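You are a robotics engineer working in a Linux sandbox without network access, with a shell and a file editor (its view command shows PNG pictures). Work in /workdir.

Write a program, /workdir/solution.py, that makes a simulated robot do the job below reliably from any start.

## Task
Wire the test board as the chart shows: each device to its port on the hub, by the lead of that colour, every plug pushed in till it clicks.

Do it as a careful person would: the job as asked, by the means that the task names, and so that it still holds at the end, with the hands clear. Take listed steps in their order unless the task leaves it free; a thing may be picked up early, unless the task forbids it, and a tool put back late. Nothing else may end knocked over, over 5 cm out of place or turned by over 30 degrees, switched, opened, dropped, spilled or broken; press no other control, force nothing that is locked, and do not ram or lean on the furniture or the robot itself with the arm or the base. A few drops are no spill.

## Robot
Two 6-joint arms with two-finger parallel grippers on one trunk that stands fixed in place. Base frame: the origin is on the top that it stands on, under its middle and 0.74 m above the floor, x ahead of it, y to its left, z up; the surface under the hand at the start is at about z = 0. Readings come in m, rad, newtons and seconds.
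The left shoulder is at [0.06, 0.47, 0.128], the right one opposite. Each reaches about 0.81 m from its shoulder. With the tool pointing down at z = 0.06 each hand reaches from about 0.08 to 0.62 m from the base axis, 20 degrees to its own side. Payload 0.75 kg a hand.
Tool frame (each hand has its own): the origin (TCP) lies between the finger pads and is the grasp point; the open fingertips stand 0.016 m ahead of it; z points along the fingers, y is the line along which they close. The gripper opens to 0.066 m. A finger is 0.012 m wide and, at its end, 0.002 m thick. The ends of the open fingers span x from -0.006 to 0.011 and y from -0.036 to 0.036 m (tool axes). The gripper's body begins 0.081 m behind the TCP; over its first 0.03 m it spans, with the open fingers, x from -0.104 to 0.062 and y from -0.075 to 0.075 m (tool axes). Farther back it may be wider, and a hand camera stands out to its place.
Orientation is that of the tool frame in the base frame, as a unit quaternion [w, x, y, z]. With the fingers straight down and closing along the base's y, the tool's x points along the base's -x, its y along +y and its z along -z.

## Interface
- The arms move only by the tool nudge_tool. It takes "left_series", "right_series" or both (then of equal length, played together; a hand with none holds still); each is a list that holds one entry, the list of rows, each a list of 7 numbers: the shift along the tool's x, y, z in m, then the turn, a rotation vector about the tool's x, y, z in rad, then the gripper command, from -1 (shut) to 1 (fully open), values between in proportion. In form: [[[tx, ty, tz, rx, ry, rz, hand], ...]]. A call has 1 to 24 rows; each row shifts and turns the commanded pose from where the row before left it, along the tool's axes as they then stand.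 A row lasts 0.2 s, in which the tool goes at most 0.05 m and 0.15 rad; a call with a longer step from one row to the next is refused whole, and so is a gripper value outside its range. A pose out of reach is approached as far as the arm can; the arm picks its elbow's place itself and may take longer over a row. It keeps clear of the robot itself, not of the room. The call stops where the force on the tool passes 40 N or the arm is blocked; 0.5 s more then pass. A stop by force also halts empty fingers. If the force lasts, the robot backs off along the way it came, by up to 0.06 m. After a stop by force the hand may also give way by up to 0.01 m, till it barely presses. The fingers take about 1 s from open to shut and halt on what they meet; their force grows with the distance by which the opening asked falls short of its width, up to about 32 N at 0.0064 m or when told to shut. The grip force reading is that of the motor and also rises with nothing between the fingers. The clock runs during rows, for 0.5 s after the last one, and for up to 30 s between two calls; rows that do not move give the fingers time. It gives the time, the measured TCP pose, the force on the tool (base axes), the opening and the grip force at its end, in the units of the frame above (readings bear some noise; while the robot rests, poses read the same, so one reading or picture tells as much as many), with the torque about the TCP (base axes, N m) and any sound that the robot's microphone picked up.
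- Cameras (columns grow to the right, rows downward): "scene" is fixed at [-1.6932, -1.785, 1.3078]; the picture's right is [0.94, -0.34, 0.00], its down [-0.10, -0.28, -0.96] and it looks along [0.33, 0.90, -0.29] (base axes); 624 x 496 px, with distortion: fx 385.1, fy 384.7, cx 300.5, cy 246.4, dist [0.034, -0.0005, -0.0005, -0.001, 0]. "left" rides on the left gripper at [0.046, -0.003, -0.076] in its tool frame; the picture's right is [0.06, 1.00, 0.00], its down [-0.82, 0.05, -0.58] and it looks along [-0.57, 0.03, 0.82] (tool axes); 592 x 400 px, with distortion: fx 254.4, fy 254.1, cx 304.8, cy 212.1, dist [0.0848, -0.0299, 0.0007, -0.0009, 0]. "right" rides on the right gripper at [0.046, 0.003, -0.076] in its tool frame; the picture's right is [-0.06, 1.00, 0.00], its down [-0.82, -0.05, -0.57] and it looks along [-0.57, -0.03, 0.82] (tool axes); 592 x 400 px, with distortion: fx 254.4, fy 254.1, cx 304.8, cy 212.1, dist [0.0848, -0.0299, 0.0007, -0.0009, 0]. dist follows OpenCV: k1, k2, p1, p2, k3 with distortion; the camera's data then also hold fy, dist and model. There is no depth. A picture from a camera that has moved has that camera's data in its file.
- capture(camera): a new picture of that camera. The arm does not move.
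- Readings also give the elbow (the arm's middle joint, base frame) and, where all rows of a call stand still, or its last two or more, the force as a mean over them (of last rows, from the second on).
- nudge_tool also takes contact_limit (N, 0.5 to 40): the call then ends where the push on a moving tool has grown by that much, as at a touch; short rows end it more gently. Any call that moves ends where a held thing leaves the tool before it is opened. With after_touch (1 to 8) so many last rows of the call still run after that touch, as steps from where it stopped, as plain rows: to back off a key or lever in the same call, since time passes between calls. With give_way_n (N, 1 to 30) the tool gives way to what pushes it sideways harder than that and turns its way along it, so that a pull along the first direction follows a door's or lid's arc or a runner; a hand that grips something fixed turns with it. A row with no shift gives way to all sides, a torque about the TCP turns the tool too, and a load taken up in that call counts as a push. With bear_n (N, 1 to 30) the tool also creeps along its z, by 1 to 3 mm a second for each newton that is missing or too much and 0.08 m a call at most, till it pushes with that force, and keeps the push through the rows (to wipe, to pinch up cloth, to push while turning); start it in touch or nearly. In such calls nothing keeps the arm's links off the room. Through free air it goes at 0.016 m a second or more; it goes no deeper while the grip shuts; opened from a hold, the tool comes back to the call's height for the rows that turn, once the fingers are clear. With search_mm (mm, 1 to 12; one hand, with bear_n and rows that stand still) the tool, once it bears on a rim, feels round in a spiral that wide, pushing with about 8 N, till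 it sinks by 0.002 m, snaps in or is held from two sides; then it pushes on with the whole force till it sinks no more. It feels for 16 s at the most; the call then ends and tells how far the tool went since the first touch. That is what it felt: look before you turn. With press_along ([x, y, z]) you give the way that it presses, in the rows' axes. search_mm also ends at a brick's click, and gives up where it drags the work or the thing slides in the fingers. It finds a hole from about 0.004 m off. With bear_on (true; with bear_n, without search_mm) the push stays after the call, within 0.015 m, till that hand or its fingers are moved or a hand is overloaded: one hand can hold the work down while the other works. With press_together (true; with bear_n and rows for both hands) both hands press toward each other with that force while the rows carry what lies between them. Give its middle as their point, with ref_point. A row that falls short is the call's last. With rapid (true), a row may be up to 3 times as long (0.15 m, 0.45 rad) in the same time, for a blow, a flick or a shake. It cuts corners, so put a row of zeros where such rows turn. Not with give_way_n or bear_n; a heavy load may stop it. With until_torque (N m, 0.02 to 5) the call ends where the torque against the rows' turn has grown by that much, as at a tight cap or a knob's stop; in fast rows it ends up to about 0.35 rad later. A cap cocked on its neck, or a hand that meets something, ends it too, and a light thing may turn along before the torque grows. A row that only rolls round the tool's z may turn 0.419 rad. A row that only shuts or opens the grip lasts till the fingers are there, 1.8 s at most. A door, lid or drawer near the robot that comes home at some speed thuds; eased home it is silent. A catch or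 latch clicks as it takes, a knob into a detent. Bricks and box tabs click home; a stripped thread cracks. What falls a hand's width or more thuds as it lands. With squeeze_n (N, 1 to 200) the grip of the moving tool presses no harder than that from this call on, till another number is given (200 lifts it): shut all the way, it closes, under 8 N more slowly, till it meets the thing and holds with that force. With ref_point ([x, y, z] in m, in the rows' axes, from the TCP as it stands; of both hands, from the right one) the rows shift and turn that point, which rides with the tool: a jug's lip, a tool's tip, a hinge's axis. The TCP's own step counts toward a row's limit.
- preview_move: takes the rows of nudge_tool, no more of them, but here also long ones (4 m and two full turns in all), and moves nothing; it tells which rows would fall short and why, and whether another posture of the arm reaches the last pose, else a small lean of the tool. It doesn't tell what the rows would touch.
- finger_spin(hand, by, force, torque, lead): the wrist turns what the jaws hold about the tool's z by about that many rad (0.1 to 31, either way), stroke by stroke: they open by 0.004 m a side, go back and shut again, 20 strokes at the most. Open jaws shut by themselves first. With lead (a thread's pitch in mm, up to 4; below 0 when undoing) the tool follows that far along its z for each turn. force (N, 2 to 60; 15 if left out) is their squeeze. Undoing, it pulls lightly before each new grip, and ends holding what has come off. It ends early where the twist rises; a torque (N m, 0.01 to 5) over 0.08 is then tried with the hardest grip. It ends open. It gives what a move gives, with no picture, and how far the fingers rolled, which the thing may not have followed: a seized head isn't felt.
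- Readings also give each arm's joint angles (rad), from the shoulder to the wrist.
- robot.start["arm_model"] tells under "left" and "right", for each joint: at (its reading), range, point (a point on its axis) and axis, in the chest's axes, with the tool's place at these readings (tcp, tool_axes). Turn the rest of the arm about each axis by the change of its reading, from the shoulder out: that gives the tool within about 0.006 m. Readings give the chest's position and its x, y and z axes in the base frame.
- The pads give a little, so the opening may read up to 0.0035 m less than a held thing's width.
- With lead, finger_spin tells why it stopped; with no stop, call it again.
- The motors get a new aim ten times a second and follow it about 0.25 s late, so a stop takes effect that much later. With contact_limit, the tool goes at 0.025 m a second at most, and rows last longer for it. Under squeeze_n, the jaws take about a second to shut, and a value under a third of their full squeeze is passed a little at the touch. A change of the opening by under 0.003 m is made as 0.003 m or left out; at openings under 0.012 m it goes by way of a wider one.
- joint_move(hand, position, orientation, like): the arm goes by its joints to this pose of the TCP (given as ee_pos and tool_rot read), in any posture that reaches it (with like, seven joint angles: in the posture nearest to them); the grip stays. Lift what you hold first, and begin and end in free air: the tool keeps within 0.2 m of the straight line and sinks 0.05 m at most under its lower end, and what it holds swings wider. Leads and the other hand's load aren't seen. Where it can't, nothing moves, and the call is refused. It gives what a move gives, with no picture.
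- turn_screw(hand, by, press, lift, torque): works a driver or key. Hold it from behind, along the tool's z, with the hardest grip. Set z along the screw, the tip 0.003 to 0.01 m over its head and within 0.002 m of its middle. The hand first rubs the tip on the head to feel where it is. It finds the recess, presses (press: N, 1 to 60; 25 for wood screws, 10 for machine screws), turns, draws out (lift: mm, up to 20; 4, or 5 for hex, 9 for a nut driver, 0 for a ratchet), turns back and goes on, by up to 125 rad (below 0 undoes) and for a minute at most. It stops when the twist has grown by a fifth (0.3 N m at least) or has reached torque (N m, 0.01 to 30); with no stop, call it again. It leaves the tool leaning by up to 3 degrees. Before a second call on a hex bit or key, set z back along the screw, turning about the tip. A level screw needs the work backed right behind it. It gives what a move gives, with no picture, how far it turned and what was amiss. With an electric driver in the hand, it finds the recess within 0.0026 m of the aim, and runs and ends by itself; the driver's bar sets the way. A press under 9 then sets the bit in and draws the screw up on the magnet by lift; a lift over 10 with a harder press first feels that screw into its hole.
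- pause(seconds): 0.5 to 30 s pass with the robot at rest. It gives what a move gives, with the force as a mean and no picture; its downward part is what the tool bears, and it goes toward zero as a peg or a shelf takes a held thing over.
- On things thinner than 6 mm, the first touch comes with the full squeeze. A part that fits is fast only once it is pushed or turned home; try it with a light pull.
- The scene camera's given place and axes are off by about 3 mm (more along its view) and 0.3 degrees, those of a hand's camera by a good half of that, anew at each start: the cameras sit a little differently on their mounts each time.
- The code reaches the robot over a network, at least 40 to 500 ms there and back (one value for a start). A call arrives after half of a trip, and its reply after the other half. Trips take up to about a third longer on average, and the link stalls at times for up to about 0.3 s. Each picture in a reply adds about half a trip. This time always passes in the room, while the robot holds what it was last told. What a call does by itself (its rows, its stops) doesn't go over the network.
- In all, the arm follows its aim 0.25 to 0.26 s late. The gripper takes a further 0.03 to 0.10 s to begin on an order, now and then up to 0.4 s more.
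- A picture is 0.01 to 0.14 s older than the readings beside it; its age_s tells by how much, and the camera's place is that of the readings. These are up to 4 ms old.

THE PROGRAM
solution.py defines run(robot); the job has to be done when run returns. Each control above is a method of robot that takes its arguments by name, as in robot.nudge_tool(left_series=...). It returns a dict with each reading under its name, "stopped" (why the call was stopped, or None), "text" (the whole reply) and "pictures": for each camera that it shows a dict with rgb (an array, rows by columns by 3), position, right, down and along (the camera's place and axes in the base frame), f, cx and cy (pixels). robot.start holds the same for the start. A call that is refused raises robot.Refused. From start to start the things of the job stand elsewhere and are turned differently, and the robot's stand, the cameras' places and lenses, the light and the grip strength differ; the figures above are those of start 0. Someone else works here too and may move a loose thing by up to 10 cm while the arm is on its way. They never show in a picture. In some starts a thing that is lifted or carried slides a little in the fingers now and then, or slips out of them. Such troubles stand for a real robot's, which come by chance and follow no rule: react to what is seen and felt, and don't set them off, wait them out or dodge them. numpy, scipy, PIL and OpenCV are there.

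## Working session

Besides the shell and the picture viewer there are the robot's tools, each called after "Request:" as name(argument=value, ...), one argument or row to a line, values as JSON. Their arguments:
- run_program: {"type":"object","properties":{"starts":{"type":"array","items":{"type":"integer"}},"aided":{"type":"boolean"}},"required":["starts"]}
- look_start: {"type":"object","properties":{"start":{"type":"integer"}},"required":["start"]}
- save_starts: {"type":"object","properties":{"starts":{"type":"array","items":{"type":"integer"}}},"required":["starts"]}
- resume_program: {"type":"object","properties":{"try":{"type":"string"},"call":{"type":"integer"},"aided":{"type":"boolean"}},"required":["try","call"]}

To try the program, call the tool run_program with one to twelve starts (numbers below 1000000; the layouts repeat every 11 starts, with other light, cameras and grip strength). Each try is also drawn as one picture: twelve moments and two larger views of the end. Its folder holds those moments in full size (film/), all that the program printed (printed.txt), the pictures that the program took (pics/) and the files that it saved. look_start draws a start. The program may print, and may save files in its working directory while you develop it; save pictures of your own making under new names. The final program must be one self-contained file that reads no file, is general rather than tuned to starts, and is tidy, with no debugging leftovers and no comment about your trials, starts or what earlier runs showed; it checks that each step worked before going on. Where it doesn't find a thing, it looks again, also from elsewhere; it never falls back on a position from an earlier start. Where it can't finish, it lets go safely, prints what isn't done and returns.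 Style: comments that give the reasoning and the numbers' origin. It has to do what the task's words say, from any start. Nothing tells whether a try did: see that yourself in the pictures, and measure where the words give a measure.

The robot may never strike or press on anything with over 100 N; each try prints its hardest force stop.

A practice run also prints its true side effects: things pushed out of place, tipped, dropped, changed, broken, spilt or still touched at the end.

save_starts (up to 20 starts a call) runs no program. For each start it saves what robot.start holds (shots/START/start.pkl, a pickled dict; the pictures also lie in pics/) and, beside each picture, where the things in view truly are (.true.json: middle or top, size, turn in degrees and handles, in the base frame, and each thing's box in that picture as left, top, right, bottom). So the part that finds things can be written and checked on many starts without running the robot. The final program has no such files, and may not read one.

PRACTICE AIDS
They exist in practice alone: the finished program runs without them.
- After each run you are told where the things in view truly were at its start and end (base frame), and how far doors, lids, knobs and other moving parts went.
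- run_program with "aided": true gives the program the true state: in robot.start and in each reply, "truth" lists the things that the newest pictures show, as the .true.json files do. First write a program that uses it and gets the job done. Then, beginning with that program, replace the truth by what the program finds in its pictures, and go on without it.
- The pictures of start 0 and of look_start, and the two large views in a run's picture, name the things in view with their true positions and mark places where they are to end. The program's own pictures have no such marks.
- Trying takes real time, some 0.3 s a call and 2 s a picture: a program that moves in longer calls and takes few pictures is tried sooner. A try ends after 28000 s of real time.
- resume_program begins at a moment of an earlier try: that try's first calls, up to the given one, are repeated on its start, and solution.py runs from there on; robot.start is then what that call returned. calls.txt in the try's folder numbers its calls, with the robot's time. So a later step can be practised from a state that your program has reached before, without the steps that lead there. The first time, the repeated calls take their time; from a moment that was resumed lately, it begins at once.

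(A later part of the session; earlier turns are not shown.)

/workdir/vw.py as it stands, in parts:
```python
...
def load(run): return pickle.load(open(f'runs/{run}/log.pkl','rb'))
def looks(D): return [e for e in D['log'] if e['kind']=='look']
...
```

```bash
cd /workdir && sed -n 421,900p job.py; cat solution.py; cat vw.py tr.py
```

```text
import sys, io, contextlib; sys.path.insert(0,'/workdir')
import job
def run(robot):
    with open('notes.txt','w',buffering=1) as f, contextlib.redirect_stdout(f):
        job.run(robot)
    t=open('notes.txt').read().split('\n')
    print(t[-2], {k:sum(k in l for l in t) for k in ('=====','FAILED','STOPPED','rescue','SLID','pop','look front')})
import pickle,sys
from cam import *
def load(run): return pickle.load(open(f'runs/{run}/log.pkl','rb'))
def looks(D): return [e for e in D['log'] if e['kind']=='look']
if __name__=='__main__':
    D=load(sys.argv[1]); L=looks(D)
    idx=eval(sys.argv[2]); ims=[]
    crop=eval(sys.argv[3]) if len(sys.argv)>3 else (0,0,592,400,1,2)
    x0,y0,x1,y1,z,cols=crop
    for i in idx:
        im=gam(L[i]['pic']['rgb'])[y0:y1,x0:x1][::-1,::-1]
        im=cv2.resize(im,None,fx=z,fy=z,interpolation=cv2.INTER_CUBIC)
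        cv2.putText(im,f"{i+1} {L[i]['tag']}",(4,14),0,.5,(255,255,255),1)
        ims.append(im)
    sheet(ims,cols,'v/a.png')
import sys
from vw import *
D=load(sys.argv[1]); L=looks(D)
for i in eval(sys.argv[3]):
    print(i+1,L[i]['tag'],[(np.round(np.array(t['centre'])*1000).astype(int).tolist(),t['yaw'],t.get('tilt'),np.round(np.array(t['size'])*1000).astype(int).tolist()) for t in L[i]['truth'] if t['name']==sys.argv[2]+' plug'])
```

```bash
cd /workdir && ls runs runs/011_start0 runs/011_start0/film | head -80; cat cam.py; ls shots; cat shots/0/*.true.json | head -c 3000
```

```text
runs:
002_start1
003_start0
004_start0
005_start0
006_start11
006_start12
006_start13
006_start14
006_start15
006_start16
006_start17
006_start18
006_start19
006_start20
006_start21
007_start0
008_start0
009_start0
010_start0
011_start0

runs/011_start0:
calls.txt
film
film.png
log.pkl
notes.txt
pics
printed.txt
solution.py

runs/011_start0/film:
00_0s.png
01_33s.png
02_86s.png
03_112s.png
04_143s.png
05_182s.png
06_241s.png
07_298s.png
08_369s.png
09_461s.png
10_602s.png
11_711s.png
import numpy as np, cv2, pickle
from scipy.spatial.transform import Rotation as Rot
np.set_printoptions(precision=4, suppress=True, linewidth=170)
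def qR(q): return Rot.from_quat([q[1],q[2],q[3],q[0]]).as_matrix()
def ortho(M):
    u,_,v=np.linalg.svd(M); return u@v
class Cam:
    def __init__(s,pic):
        s.rgb=pic['rgb']; s.p=np.array(pic['position'],float)
        s.R=ortho(np.array([pic['right'],pic['down'],pic['along']]).T)
        s.K=np.array([[pic['f'],0,pic['cx']],[0,pic['fy'],pic['cy']],[0,0,1.]]); s.d=np.array(pic['dist'],float)
    def pc(s,c):
        x=c[...,0]/c[...,2]; y=c[...,1]/c[...,2]; r2=np.minimum(x*x+y*y,2.6); k1,k2,p1,p2,k3=s.d
        k=1+r2*(k1+r2*(k2+r2*k3))
        xd=x*k+2*p1*x*y+p2*(r2+2*x*x); yd=y*k+p1*(r2+2*y*y)+2*p2*x*y
        return np.stack([s.K[0,0]*xd+s.K[0,2],s.K[1,1]*yd+s.K[1,2]],-1)
    def proj(s,P): return s.pc((np.asarray(P)-s.p)@s.R)
    def norm(s,uv): return cv2.undistortPointsIter(np.asarray(uv,float).reshape(-1,1,2),s.K,s.d,None,None,(3,30,1e-9)).reshape(-1,2)
    def ray(s,uv):
        n=s.norm(uv); return np.c_[n,np.ones(len(n))]@s.R.T
    def sample(s,P,img=None):
        uv=s.proj(P).astype(np.float32)
        return cv2.remap(s.rgb if img is None else img,uv[...,0],uv[...,1],cv2.INTER_CUBIC)
def gam(im,g=0.65): return (255*(im/255.)**g).astype(np.uint8)
def sheet(ims,cols,fn):
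    ims=list(ims); ims+=[ims[0]*0]*(-len(ims)%cols)
    cv2.imwrite(fn,np.vstack([np.hstack(ims[i:i+cols]) for i in range(0,len(ims),cols)])[...,::-1])
0
1
10
2
3
4
5
6
7
8
9cat: 'shots/0/*.true.json': No such file or directory
```

View /workdir/start0/pics/000_scene.png

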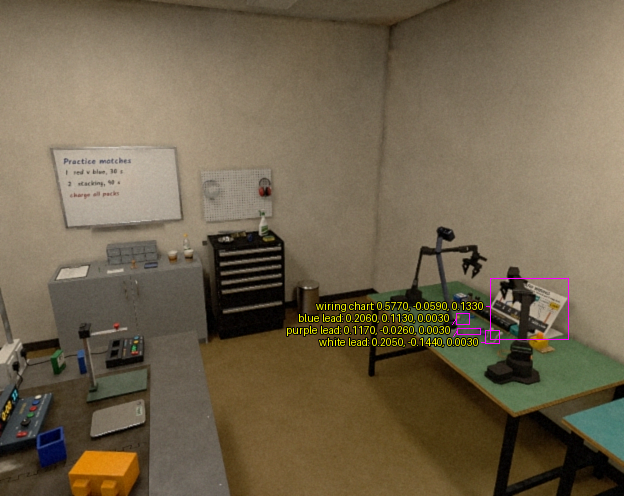

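View /workdir/runs/011_start0/film.png

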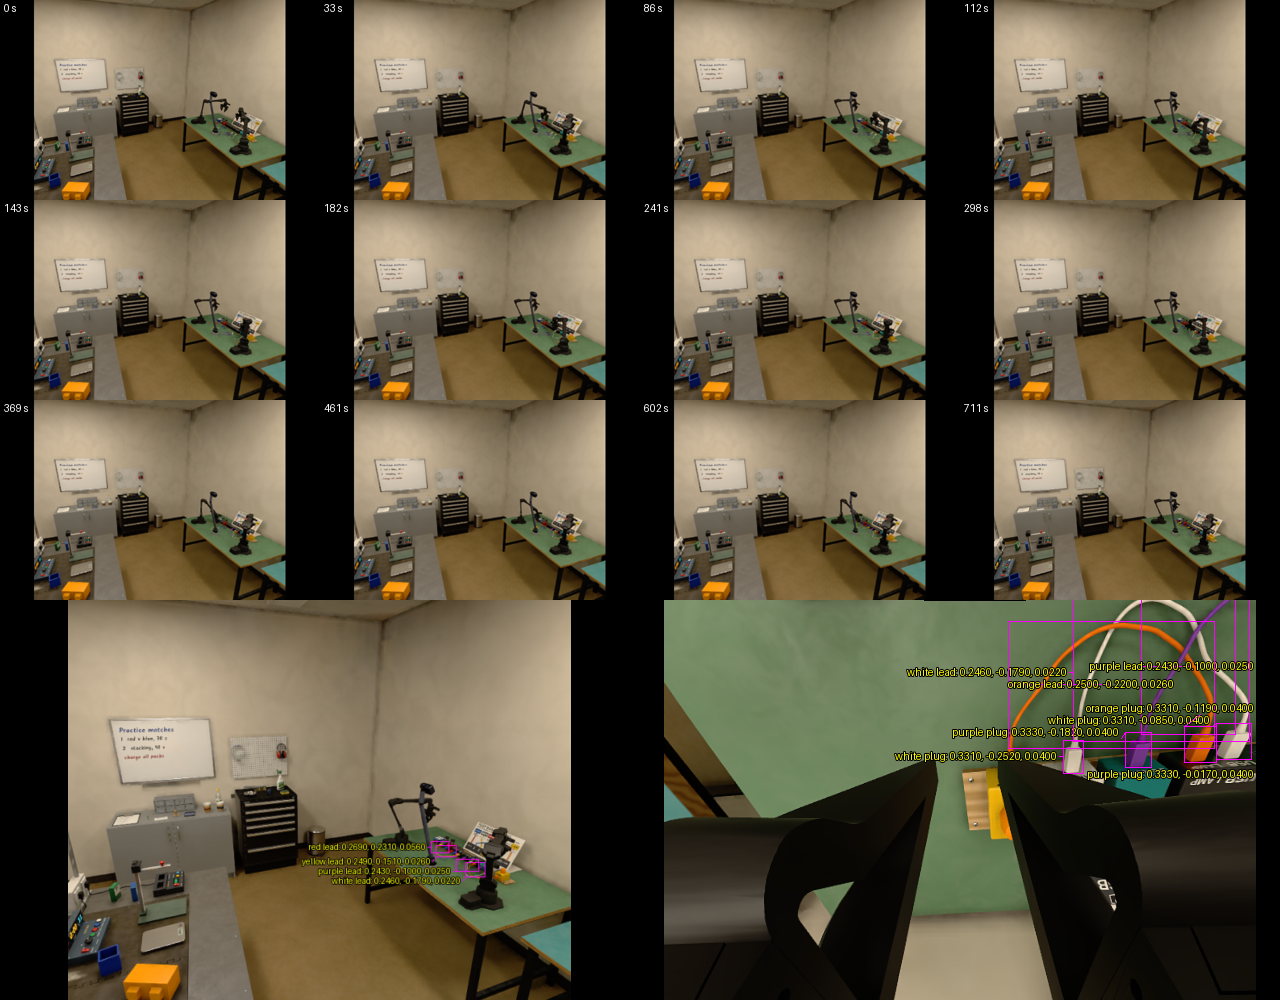

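```bash
cd /workdir && head -120 runs/011_start0/notes.txt | cut -c1-200; python -c "
from vw import *
D=load('011_start0'); L=looks(D)
print([(i,l['tag']) for i,l in enumerate(L)])
print(L[5]['truth'][:4])
"
```

```text
1 board left 53 10 [371.8 -32.4   0.    0.    0.    4. ]
2 board left 50 10 [371.3 -15.8   0.    0.    0.    2.1]
3    look calibrate ['drive', 'arm'] [-3.8  0.9 -0.7 -0.2 -0.3  0.1]
4    look calibrate ['arm', 'POWER', '1', '2'] [ 0.1 -1.1  1.8 -0.   0.1 -0.1]
5    seen red [(array([-44.7, 297. ,   7. ,  -1.1]), 0.98), (array([-43.1, 359.1,   6.8,  -2.3]), 1.0)]
5    seen blue [(array([-54.2, 108. ,   6.7,  -6.1]), 1.0), (array([-46.9, 169.7,   6.7,  -6. ]), 1.0)]
5    seen white [(array([-60.6, -71.7,   6.7,  12.8]), 0.95), (array([ -47.2, -132.2,    6.6,   13.4]), 0.96)]
6    seen red [(array([-44.7, 296.7,   6.7,  -2.4]), 0.98), (array([-43. , 359. ,   6.8,  -0.3]), 1.0)]
6    seen blue [(array([-54.3, 108.4,   6.7,  -8.1]), 0.98), (array([-47. , 170. ,   6.9,  -7.5]), 0.95)]
7    seen red [(array([-44.6, 296.6,   6.8,  -3.5]), 0.98), (array([-42.9, 359. ,   6.8,  -0.3]), 1.0)]
7    seen yellow [(array([-166.1,  196.6,    6.8,   12.9]), 0.98), (array([-152.5,  136.4,    6.8,   13.2]), 0.98)]
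8    seen yellow [(array([-166.3,  195.5,    6.7,   13.1]), 1.0), (array([-152.5,  135.2,    6.6,   13.4]), 0.98)]
8    seen blue [(array([-54.4, 108. ,   6.8,  -6.1]), 1.0), (array([-47.1, 169.5,   6.7,  -5.3]), 1.0)]
8    seen purple [(array([-154.4,  -96.8,    6.7,  -27.1]), 0.96)]
9 board right 48 10 [376.1  12.3   0.    0.    0.   -1.8]
10 board right 46 9 [360.    2.8   0.    0.    0.   -0.9]
13    seen blue [(array([-54.3, 108.6,   6.7,  -6.1]), 1.0)]
13    seen white [(array([-60.6, -71.8,   6.8,  13.1]), 1.0), (array([ -46.9, -132.3,    6.8,   11.8]), 1.0)]
13    seen orange [(array([ -83.1, -329.6,    6.7,  -21.3]), 0.96)]
14    seen white [(array([ -46.9, -132. ,    6.8,   13. ]), 1.0)]
14    seen orange [(array([-105.4, -387.5,    6.5,  -23.5]), 0.89), (array([ -83.3, -329.3,    6.6,  -19.7]), 1.0)]
15    seen orange [(array([-105.4, -387.5,    6.7,  -22.3]), 1.0), (array([ -83.2, -329.2,    6.8,  -19.2]), 1.0)]
16    seen purple [(array([-154.6,  -97. ,    6.7,  -24.5]), 0.96), (array([-127. ,  -41.4,    6.7,  -26.2]), 0.98)]
16    seen white [(array([-60.5, -71.8,   6.9,  12.5]), 1.0), (array([ -47. , -132.2,    6.9,   11.7]), 1.0)]
17    seen purple [(array([-154.3,  -97.4,    6.7,  -24.5]), 1.0), (array([-126.8,  -41.7,    6.6,  -25.6]), 1.0)]
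17    seen white [(array([-60.3, -71.9,   6.9,  12.5]), 1.0), (array([ -46.7, -132.4,    6.9,   12.4]), 1.0)]
18    seen orange [(array([-105.5, -387.5,    6.8,  -24.5]), 0.79), (array([ -83.3, -329.6,    6.8,  -20. ]), 1.0)]
19    seen white [(array([-60.6, -71.6,   6.7,  13.1]), 1.0), (array([ -47. , -132.1,    6.7,   11.8]), 1.0)]
19 ===== white camera [ -47.  -132.1    6.7   -0.1    0.2   11.8] 03:12:17
19 rescue 25 0 0
20    seen white [(array([-60.2, -71.4,   6.7,  12.8]), 0.95), (array([ -46.7, -132.1,    6.9,   12.4]), 1.0)]
20 rescue 25 0 0
20    settled 0 [ 1.1  0.4 -0.1  0.1 -0.2  0.2] [-1.1 -1.1  1.8]
20 grip 0.014 [   3.1    0.4   12.5   -0.  -154.2   -0.3]
21    seen white [(array([ -73.4, -134.9,    6.6,    8.5]), 1.0), (array([-60.7, -73. ,   6.9,  17. ]), 1.0)]
21 ===== white camera [ -73.4 -134.9    6.6   -0.1   -0.     8.5] 03:12:46
22    seen white [(array([ -73.2, -134.9,    6.9,    8.8]), 1.0)]
22    settled 0 [ 0.3  0.6  0.   0.1 -0.1  0.2] [-1.2 -2.   2.1]
22 grip 0.0137 [   2.1   -0.5   13.8    0.  -159.3   -0.4]
23    look front ['camera'] [ 0.1  0.   0.1  0.  -0.  -0. ]
23    held [-0.6 -0.7  0.4 -0.  -0.1  0. ] 0.68 [-0.8 -0.7  0.6 -0.  -2.9 -0.2] 0.66 
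23    settled 1 [-1.1 -0.1 -0.2  0.1  0.1 -0.2] [-4.7 -4.5 -0.6]
23    push 7 [-8.2  0.5  0.4  0.1  0.2 -0. ] [-5.6 -3.6 -1.9]
23    push 12 [-5.6 -0.   0.2  0.4  0.1 -0.2] [-6.2  1.4  1.5]
23    push 17 [-3.9 -0.1  0.1  0.1  0.   0.3] [-15.7  -5.    0.6]
23 HEARD snap
23    push 21 [ 1.1  0.1  0.2  0.6 -0.2  0.1] [-16.8  -1.6  -4.3]
24 SEAT camera [ 0.7 -0.3 -0.3  0.2  0.6 -0.4] 0.86
25    seen blue [(array([-54.2, 108.6,   6.5,  -6.4]), 1.0)]
25    seen white [(array([-64.6, -86.2,   6.6,  38.8]), 1.0)]
25 ===== white USB [-64.6 -86.2   6.6  -0.1  -0.7  38.8] 03:13:42
26    seen white [(array([-64.5, -86. ,   6.8,  38.5]), 1.0)]
26    settled 1 [ 0.2 -1.2  0.4 -0.1  0.1  0.1] [-2.4 -4.7  0.5]
26 grip 0.0137 [   0.7    0.3   13.7   -0.1 -167.8   -0.1]
27    look front ['USB'] [ 0.1 -0.1 -0.   0.   0.   0. ]
27    held [-1.  -0.4  0.1 -0.1 -0.  -0.4] 1.0 [-1.2 -0.5  0.4 -0.1 -0.4 -0.5] 1.0 
27    settled 4 [-0.3  0.3 -0.5 -0.1  0.1  0.1] [ 3.1  3.4 -1.1]
27    push 7 [-8.  -0.  -0.2  0.1  0.2 -0.1] [-6.3 -8.   0.1]
27    push 12 [-5.9  0.7 -0.1  0.2  0.2  0. ] [-9.3 -3.2 -0.8]
27    push 17 [-4.2  0.2 -0.1  0.2  0.1 -0.1] [-12.3   2.8  -1.6]
27 HEARD snap
27    push 21 [ 1.1 -0.2 -0.2  0.6 -0.2  0.1] [-18.    0.   -5.7]
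28 SEAT USB [ 0.4 -0.4 -0.   0.5  0.5 -0.2] 1.0
29    seen orange [(array([-105.2, -387.4,    6.6,  -21.9]), 1.0), (array([ -83.3, -329.2,    6.7,  -20.4]), 1.0)]
29 ===== orange LAMP [ -83.3 -329.2    6.7    0.7   -0.   -20.4] 03:15:00
30    seen orange [(array([-105.1, -387.2,    6.9,  -21.5]), 0.64), (array([ -83.2, -329.1,    6.9,  -21. ]), 1.0)]
30    settled 1 [-0.2 -0.3  0.3  0.1  0.1 -0.2] [2.3 0.2 0.1]
30 grip 0.0137 [   1.8   -0.1   14.5    0.5 -159.4    1.4]
31    look front ['LAMP'] [-0.1 -0.3 -0.2 -0.   0.  -0. ]
31    held [-0.4 -0.3  0.  -0.2 -0.1  0. ] 0.74 [-0.5 -0.4  0.3 -0.1 -0.5  0. ] 0.75 
31    settled 3 [-0.3 -0.4 -0.6 -0.2  0.   0. ] [-1.5 -3.6 -3. ]
31    push 7 [-8.1  0.6  0.1 -0.1  0.4 -0.1] [-8.6 -9.9  3.8]
31    push 12 [-5.9  0.5  0.4  0.2  0.3 -0.1] [-4.5  6.3  0. ]
31    push 17 [-4.2  0.4  0.2  0.3  0.2 -0. ] [-9.9  5.  -0.9]
31    push 21 [-3.3 -0.1  0.3  0.2  0.   0.3] [-17.7   0.   -2.3]
31 HEARD snap
31    push 24 [ 1.1  0.1  0.4  0.6 -0.1  0.1] [-24.4  -1.5  -6. ]
32 SEAT LAMP [ 0.3 -0.1  0.2  0.2  0.7 -0. ] 1.0
33    seen orange [(array([-115.8, -329.1,    6.6,  -73.3]), 0.95)]
33 ===== orange lamp [-115.8 -329.1    6.6    0.6    0.2  -73.3] 03:16:15
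34    seen orange [(array([-115.7, -329.4,    6.3,  -73.6]), 0.91)]
34    settled 1 [ 0.6  0.9  0.7  0.3  0.3 -0.3] [0.9 0.2 1.8]
34 grip 0.0137 [   1.2   -0.3   13.8   -0.2 -167.8    1. ]
35    look front ['lamp'] [ 0.1 -0.2  0.1 -0.  -0.  -0. ]
35    held [-0.2 -0.4  0.1  0.1  0.2  0.4] 0.71 [-0.2 -0.4  0.   0.2  1.4  0.6] 0.71 
35    settled 1 [-1.2  0.3 -0.2  0.2  0.3  0.2] [-5.1 -2.9 -0.5]
35    push 7 [-8.1  0.2 -1.2  0.1  0.3  0.3] [-10.2  -3.7   3.1]
35    push 12 [-7.  -0.1 -0.3 -0.   0.2  0.1] [-5.6  2.1 -7.4]
35    push 17 [-6.7 -0.1 -0.1  0.   0.3 -0. ] [-12.9   0.8  -7.9]
35    push 21 [-5.5 -0.4 -0.   0.1  0.1  0.2] [-17.8  -0.1  -8.9]
35    push 24 [-2.4  0.1  0.6  0.  -0.2 -0. ] [-21.9  -2.3  -5.5]
35 HEARD snap
35    push 25 [ 1.2 -0.1  1.2  0.1 -0.3 -0.1] [-24.1   1.2  -5.4]
36 SEAT lamp [ 2.9  0.   0.6  0.1 -0.3  0.1] 0.91
36    off [ 5.3 -0.6 -2.6 -0.5 -0.9 -0.5] [-2.1 -8.1 -2.2] at [-151.6  -71.8  149.3]
37    seen purple [(array([-154.6,  -97.2,    6.6,  -26. ]), 1.0), (array([-127.1,  -41.4,    6.6,  -25.2]), 0.98)]
37 ===== purple sensor [-154.6  -97.2    6.6   -0.2   -0.   -26. ] 03:17:37
38    seen purple [(array([-154.7,  -97. ,    6.6,  -26.9]), 1.0), (array([-126.8,  -41.3,    6.5,  -26.3]), 0.79)]
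38    settled 1 [ 1.6  0.2 -0.4 -0.1 -0.4 -0. ] [ 0.4  2.2 -0.2]
38 grip 0.014 [   1.4   -1.3   12.9   -0.2 -167.3   -0.3]
39    look front ['sensor'] [-0.  -0.2  0.   0.  -0.  -0. ]
39    held [-0.3 -0.4  0.7 -0.4  0.2  0. ] 0.98 [-0.5 -0.5  1.1 -0.4 -0.3  0. ] 0.98 
39    settled 1 [-1.7  0.5 -0.5 -0.1  0.   0.1] [-4.5 -5.4 -0.4]
39    push 7 [-10.4   0.6  -0.2  -0.    0.1  -0.3] [-3.8 -5.9 -0.7]
39    push 12 [-8.1 -0.2 -0.1  0.   0.3  0.1] [-5.5  3.7 -4.2]
39    push 17 [-4.5 -0.1  0.   0.3  0.  -0.1] [-14.5  -2.   -7.2]
39 HEARD snap
39    push 21 [ 1.5 -0.3 -0.3  0.3 -0.2 -0.1] [-17.2  -1.7  -4.4]
40 SEAT sensor [ 0.3 -0.3  0.1  0.2  0.5 -0. ] 1.0
40    off [ 5.4 -1.1  1.9 -0.3 -0.2 -0.1] [-1.7 -9.5 -3.5] at [-137.8  -43.6  149.3]
41    seen purple [(array([-114.6,  -48. ,    6.5,   53.3]), 0.96)]
41 ===== purple 4 [-114.6  -48.     6.5   -1.1   -0.4   53.3] 03:18:44
42    seen purple [(array([-114.9,  -48.1,    6.9,   54.1]), 1.0)]
42    settled 0 [-0.1  0.9 -0.5 -0.   0.1  0. ] [-1.4 -1.7  1.9]
42 grip 0.0137 [   1.9   -0.7   12.4    0.1 -167.6    0.1]
43    look front ['4'] [ 0.1 -0.2 -0.1 -0.   0.  -0. ]
43    held [-1.4 -0.3  0.8 -0.3  0.3 -0. ] 0.96 [-1.9 -0.4  1.6 -0.3  0.5  0. ] 0.98 
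43    settled 5 [ 0.4 -0.6 -0.6 -0.2  0.1  0. ] [-0.7 -2.7 -1.6]
43    push 7 [-12.2   4.2   1.8   0.5  -0.    0.1] [-5.9 -9.2  0.2]
43    off [-1.4  6.  -0.2  0.6 -0.2  0.4] [-2.7 13.3  0.3] at [-27.1 -19.6  51.7]
[(0, ''), (1, ''), (2, 'calibrate'), (3, 'calibrate'), (4, 'view'), (5, 'view'), (6, 'view'), (7, 'view'), (8, ''), (9, ''), (10, 'calibrate'), (11, 'calibrate'), (12, 'view'), (13, 'view'), (14, 'view'), (15, 'view'), (16, 'view'), (17, 'view'), (18, 'view'), (19, 'hover'), (20, 'view'), (21, 'hover'), (22, 'front'), (23, 'seat'), (24, 'view'), (25, 'hover'), (26, 'front'), (27, 'seat'), (28, 'view'), (29, 'hover'), (30, 'front'), (31, 'seat'), (32, 'view'), (33, 'hover'), (34, 'front'), (35, 'seat'), (36, 'view'), (37, 'hover'), (38, 'front'), (39, 'seat'), (40, 'view'), (41, 'hover'), (42, 'front'), (43, 'failed'), (44, 'front'), (45, 'seat'), (46, 'view'), (47, 'hover'), (48, 'front'), (49, 'seat'), (50, 'view'), (51, 'hover'), (52, 'view'), (53, 'hover'), (54, 'view'), (55, 'hover'), (56, 'view'), (57, 'hover'), (58, 'front'), (59, 'seat'), (60, 'view'), (61, 'hover'), (62, 'front'), (63, 'seat'), (64, 'view'), (65, 'hover'), (66, 'front'), (67, 'seat'), (68, 'view'), (69, 'hover'), (70, 'front'), (71, 'seat'), (72, 'view'), (73, 'hover'), (74, 'front'), (75, 'failed'), (76, 'front'), (77, 'failed'), (78, 'front'), (79, 'failed'), (80, 'front'), (81, 'failed'), (82, 'front'), (83, 'failed'), (84, 'front'), (85, 'failed'), (86, 'view'), (87, 'view'), (88, 'hover'), (89, 'front'), (90, 'seat')]
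[{'name': 'red lead', 'centre': [0.204, 0.331, 0.003], 'corners': [[0.153, 0.354, 0.002], [0.15, 0.307, 0.002], [0.279, 0.298, 0.007], [0.28, 0.36, 0.007]], 'top_z': 0.007}, {'name': 'red plug', 'centre': [0.302, 0.359, 0.007], 'size': [0.015, 0.014, 0.046], 'yaw': -91.0, 'tilt': 90, 'foot_top_z': [0.0, 0.014]}, {'name': 'red plug', 'centre': [0.3, 0.297, 0.007], 'size': [0.015, 0.014, 0.046], 'yaw': -91.0, 'tilt': 90, 'foot_top_z': [0.0, 0.014]}, {'name': 'blue lead', 'centre': [0.206, 0.113, 0.003], 'corners': [[0.148, 0.097, 0.002], [0.158, 0.068, 0.002], [0.269, 0.111, 0.007], [0.277, 0.172, 0.007]], 'top_z': 0.007}]
```

```bash
cd /workdir && python vw.py 011_start0 "[60,64,68,72,73,74,87,88]" "(0,0,592,400,1,2)"; sed -n 120,330p runs/011_start0/notes.txt | grep -v "push\|settled" | cut -c1-170
```

```text
43    off [-1.4  6.  -0.2  0.6 -0.2  0.4] [-2.7 13.3  0.3] at [-27.1 -19.6  51.7]
43 STOPPED stopped in row 7 (right hand): the arm was blocked; the commanded pose is now the measured one [-19.6 -17.3  53.1]
45    look front ['4'] [ 0.1  0.1  0.1 -0.  -0.   0. ]
45    held [-0.   0.   0.7 -0.1  0.5 -0.5] 0.95 [-0.2 -0.   0.9 -0.1  1.3 -0.5] 0.95 
45 HEARD snap
45    off [-0.4 -1.1 -7.5 -0.9  0.5 -0.2] [ 0.6 -1.  -4.4] at [-34.7 -16.3  89.6]
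46 SEAT 4 [ 0.5 -0.4  0.   0.1  0.7 -0.2] 1.0
46    off [ 1.9 -0.3 -9.1 -0.6  0.5 -0.5] [ 0.  -0.8 -3.4] at [-55.3 -16.8 170.1]
47    seen red [(array([-44.5, 296.9,   6.7,  -2.2]), 1.0), (array([-42.9, 359.2,   6.7,  -1. ]), 1.0)]
47    seen blue [(array([-54.4, 108.2,   6.9,  -6.8]), 0.73), (array([-47. , 169.8,   6.7,  -8. ]), 1.0)]
47 ===== red POWER [-44.5 296.9   6.7  -0.5   0.1  -2.2] 03:21:15
48    seen red [(array([-44.6, 297.4,   6.8,  -2. ]), 1.0), (array([-42.7, 359.7,   6.4,  -1.4]), 0.75)]
48 grip 0.014 [   2.3   -0.8   13.8    0.6 -159.7   -0.1]
49    look front ['POWER'] [-0.  -0.3 -0.1 -0.  -0.  -0. ]
49    held [-0.7 -0.1 -0.1 -0.5 -0.6 -0.2] 1.0 [-0.9 -0.1  0.4 -0.5 -2.3 -0.2] 1.0 
49 HEARD snap
50 SEAT POWER [ 0.4 -0.1  0.2 -0.4  0.7  0. ] 1.0
51    seen red [(array([-67.9, 309.9,   6.7,  51.1]), 1.0)]
51    seen blue [(array([-47. , 169.9,   6.6,  -8.3]), 0.96)]
51 ===== red battery [-67.9 309.9   6.7   0.   -0.5  51.1] 03:22:16
51 rescue 36 0 0
52 FAILED red the plug is no longer there
53    seen red [(array([-67.8, 309.9,   6.9,  50.8]), 1.0)]
53    seen blue [(array([-54.2, 108.3,   6.7,  -5.7]), 1.0), (array([-46.9, 169.8,   6.6,  -5.7]), 1.0)]
53 ===== red battery [-67.8 309.9   6.9  -0.6   0.2  50.8] 03:22:27
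53 rescue 36 0 0
54 FAILED red the plug is no longer there
55    seen red [(array([-67.7, 309.8,   6.9,  51. ]), 1.0)]
55    seen blue [(array([-54.2, 108.2,   6.7,  -5.7]), 1.0), (array([-46.8, 169.7,   6.7,  -6.5]), 1.0)]
55 ===== red battery [-67.7 309.8   6.9  -0.5   0.2  51. ] 03:22:43
55 rescue 36 0 0
56    seen red [(array([-68.6, 309.4,   7.3,  50. ]), 0.98)]
56 rescue 25 0 0
56 grip 0.014 [   2.5    0.9   14.1   -0.8 -154.3   -2.2]
57    seen red [(array([-85.8, 308.8,   6.6,  49.9]), 1.0)]
57    seen blue [(array([-54.6, 108.6,   6.9,  -9.6]), 0.91), (array([-47. , 169.9,   6.8,  -8.2]), 0.88)]
57 ===== red battery [-85.8 308.8   6.6  -0.4  -0.2  49.9] 03:23:12
58    seen red [(array([-86. , 309.2,   6.8,  50.3]), 1.0)]
58 grip 0.014 [   0.     0.4   14.1   -0.2 -167.7    0.5]
59    look front ['battery'] [-0.1 -0.3 -0.2  0.   0.  -0. ]
59    held [-0.6 -0.4  0.2  0.4 -0.1  0.2] 1.0 [-0.8 -0.3  0.8  0.4 -1.7  0.2] 1.0 
59 HEARD snap
60 SEAT battery [ 0.7 -0.3  0.  -0.3  0.5  0.3] 1.0
61    seen blue [(array([-54.3, 108.1,   6.8,  -8.5]), 0.98), (array([-46.9, 169.8,   6.6,  -5.6]), 1.0)]
61 ===== blue 1 [-54.3 108.1   6.8  -0.3   0.1  -8.5] 03:24:09
62    seen blue [(array([-54.1, 108.2,   6.7,  -7.2]), 1.0), (array([-46.6, 169.9,   6.5,  -6.9]), 0.68)]
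62 grip 0.014 [   2.    -0.6   13.3    0.1 -159.6    0.1]
63    look front ['1'] [-0.1 -0.3 -0.2 -0.   0.   0. ]
63    held [-0.2 -0.2  0.  -0.2 -0.2  0.8] 1.0 [-0.3 -0.2  0.3 -0.2 -1.   0.8] 1.0 
63 HEARD snap
64 SEAT 1 [ 0.4  0.1  0.1 -0.2  0.6  0. ] 1.0
65    seen blue [(array([-46.8, 168.1,   6.7,   6.9]), 1.0)]
65 ===== blue arm [-46.8 168.1   6.7  -1.2  -0.1   6.9] 03:25:14
66    seen blue [(array([-47.1, 168.4,   7. ,   7.9]), 1.0)]
66 grip 0.0137 [   0.3    0.3   14.9   -0.  -159.8    0.3]
67    look front ['arm'] [-0.  -0.1  0.  -0.   0.   0. ]
67    held [-0.2 -0.2  0.5 -0.3 -0.  -0. ] 1.0 [-0.5 -0.2  1.1 -0.3 -1.1  0. ] 1.0 
67 HEARD snap
68 SEAT arm [ 0.7 -0.1  0.3  0.1  0.6 -0.2] 1.0
69    seen yellow [(array([-152.3,  135.5,    6.6,   12.2]), 1.0), (array([-143.6,  181.4,    6.8,    4.2]), 1.0)]
69 ===== yellow 2 [-152.3  135.5    6.6   -0.     0.1   12.2] 03:26:15
70    seen yellow [(array([-152.7,  135.4,    7. ,   12.1]), 1.0)]
70 grip 0.0137 [   1.9    0.6   12.7   -0.5 -167.5   -2.6]
71    look front ['2'] [ 0.1 -0.1  0.2 -0.  -0.  -0. ]
71    held [-0.5 -0.3  0.5 -0.2  0.2  0.5] 1.0 [-0.8 -0.2  0.9 -0.2  0.2  0.5] 1.0 
71 HEARD snap
71    off [-0.3 -0.6 -5.4  0.4  0.2 -0.3] [ 1.2 -0.6 -3.6] at [-33.3  50.8  89.9]
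72 SEAT 2 [ 0.3  0.2  0.1 -0.1  0.2  0. ] 1.0
73    seen yellow [(array([-132.1,  181.2,    6.6,   62.6]), 1.0)]
73 ===== yellow drive [-132.1  181.2    6.6   -0.1   -0.8   62.6] 03:27:13
74    seen yellow [(array([-132.2,  181.4,    6.8,   61.7]), 1.0)]
74 grip 0.0137 [   0.8    0.6   13.9   -0.1 -167.5   -1.4]
75    look front ['drive'] [ 0. -0.  0.  0.  0.  0.]
75    held [-0.3 -0.3  0.3  0.2  0.  -0.3] 0.71 [ 0.2 -0.2  1.7  0.2 13.9 -0.6] 1.0 SLID
77    look front [] [ 0.1  0.   0.1 -0.  -0.   0. ]
77    held [-0.3 -0.1 -0.8  0.3 -1.5 -0.1] 0.93 [-0.2 -0.1 -0.5  0.3 -5.7 -0.2] 0.98 SLID
79    look front ['drive'] [ 0.1  0.1  0.1 -0.  -0.   0. ]
79    held [ 0.2 -0.   0.3  0.2  0.5  0.1] 0.98 [ 0.1 -0.   0.1  0.2  1.9  0.1] 0.98 
81    look front ['drive'] [-0.  -0.1 -0.1  0.   0.  -0. ]
81    held [-0.2 -0.1 -0.4  0.1 -0.4  0.2] 0.98 [-0.2 -0.1 -0.4  0.2 -1.4  0.2] 0.96 
83    look front ['drive'] [ 0.   0.1  0.1  0.  -0.  -0. ]
83    held [ 0.2  0.   0.2  0.2  0.3 -0.2] 0.98 [ 0.2  0.   0.1  0.1  1.1 -0.2] 0.98 
85    look front ['drive'] [ 0. -0. -0. -0. -0. -0.]
85    held [-0.1 -0.  -0.3 -0.  -0.3  0.3] 0.96 [ 0.  -0.1 -0.4  0.1 -0.7  0.2] 0.96 
88    seen yellow [(array([-87.8, 247.7,   7. ,  50.1]), 0.84)]
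88 ===== yellow drive [-87.8 247.7   7.   -0.1  -0.   50.1] 03:32:58
89    seen yellow [(array([-87.9, 248.2,   6.9,  49.6]), 0.72)]
89 grip 0.0137 [   1.7    0.5   14.5   -0.  -159.5   -1. ]
90    look front [] [ 0. -0.  0.  0. -0. -0.]
90    held [-0.3 -0.4  0.   0.1 -0.1 -0.2] 0.67 [-0.4 -0.4  0.3  0.2 -0.9 -0.2] 0.67 
90 HEARD snap
91 SEAT drive [ 0.5  0.4 -0.1 -0.2  0.4 -0. ] 1.0
not done: []
```

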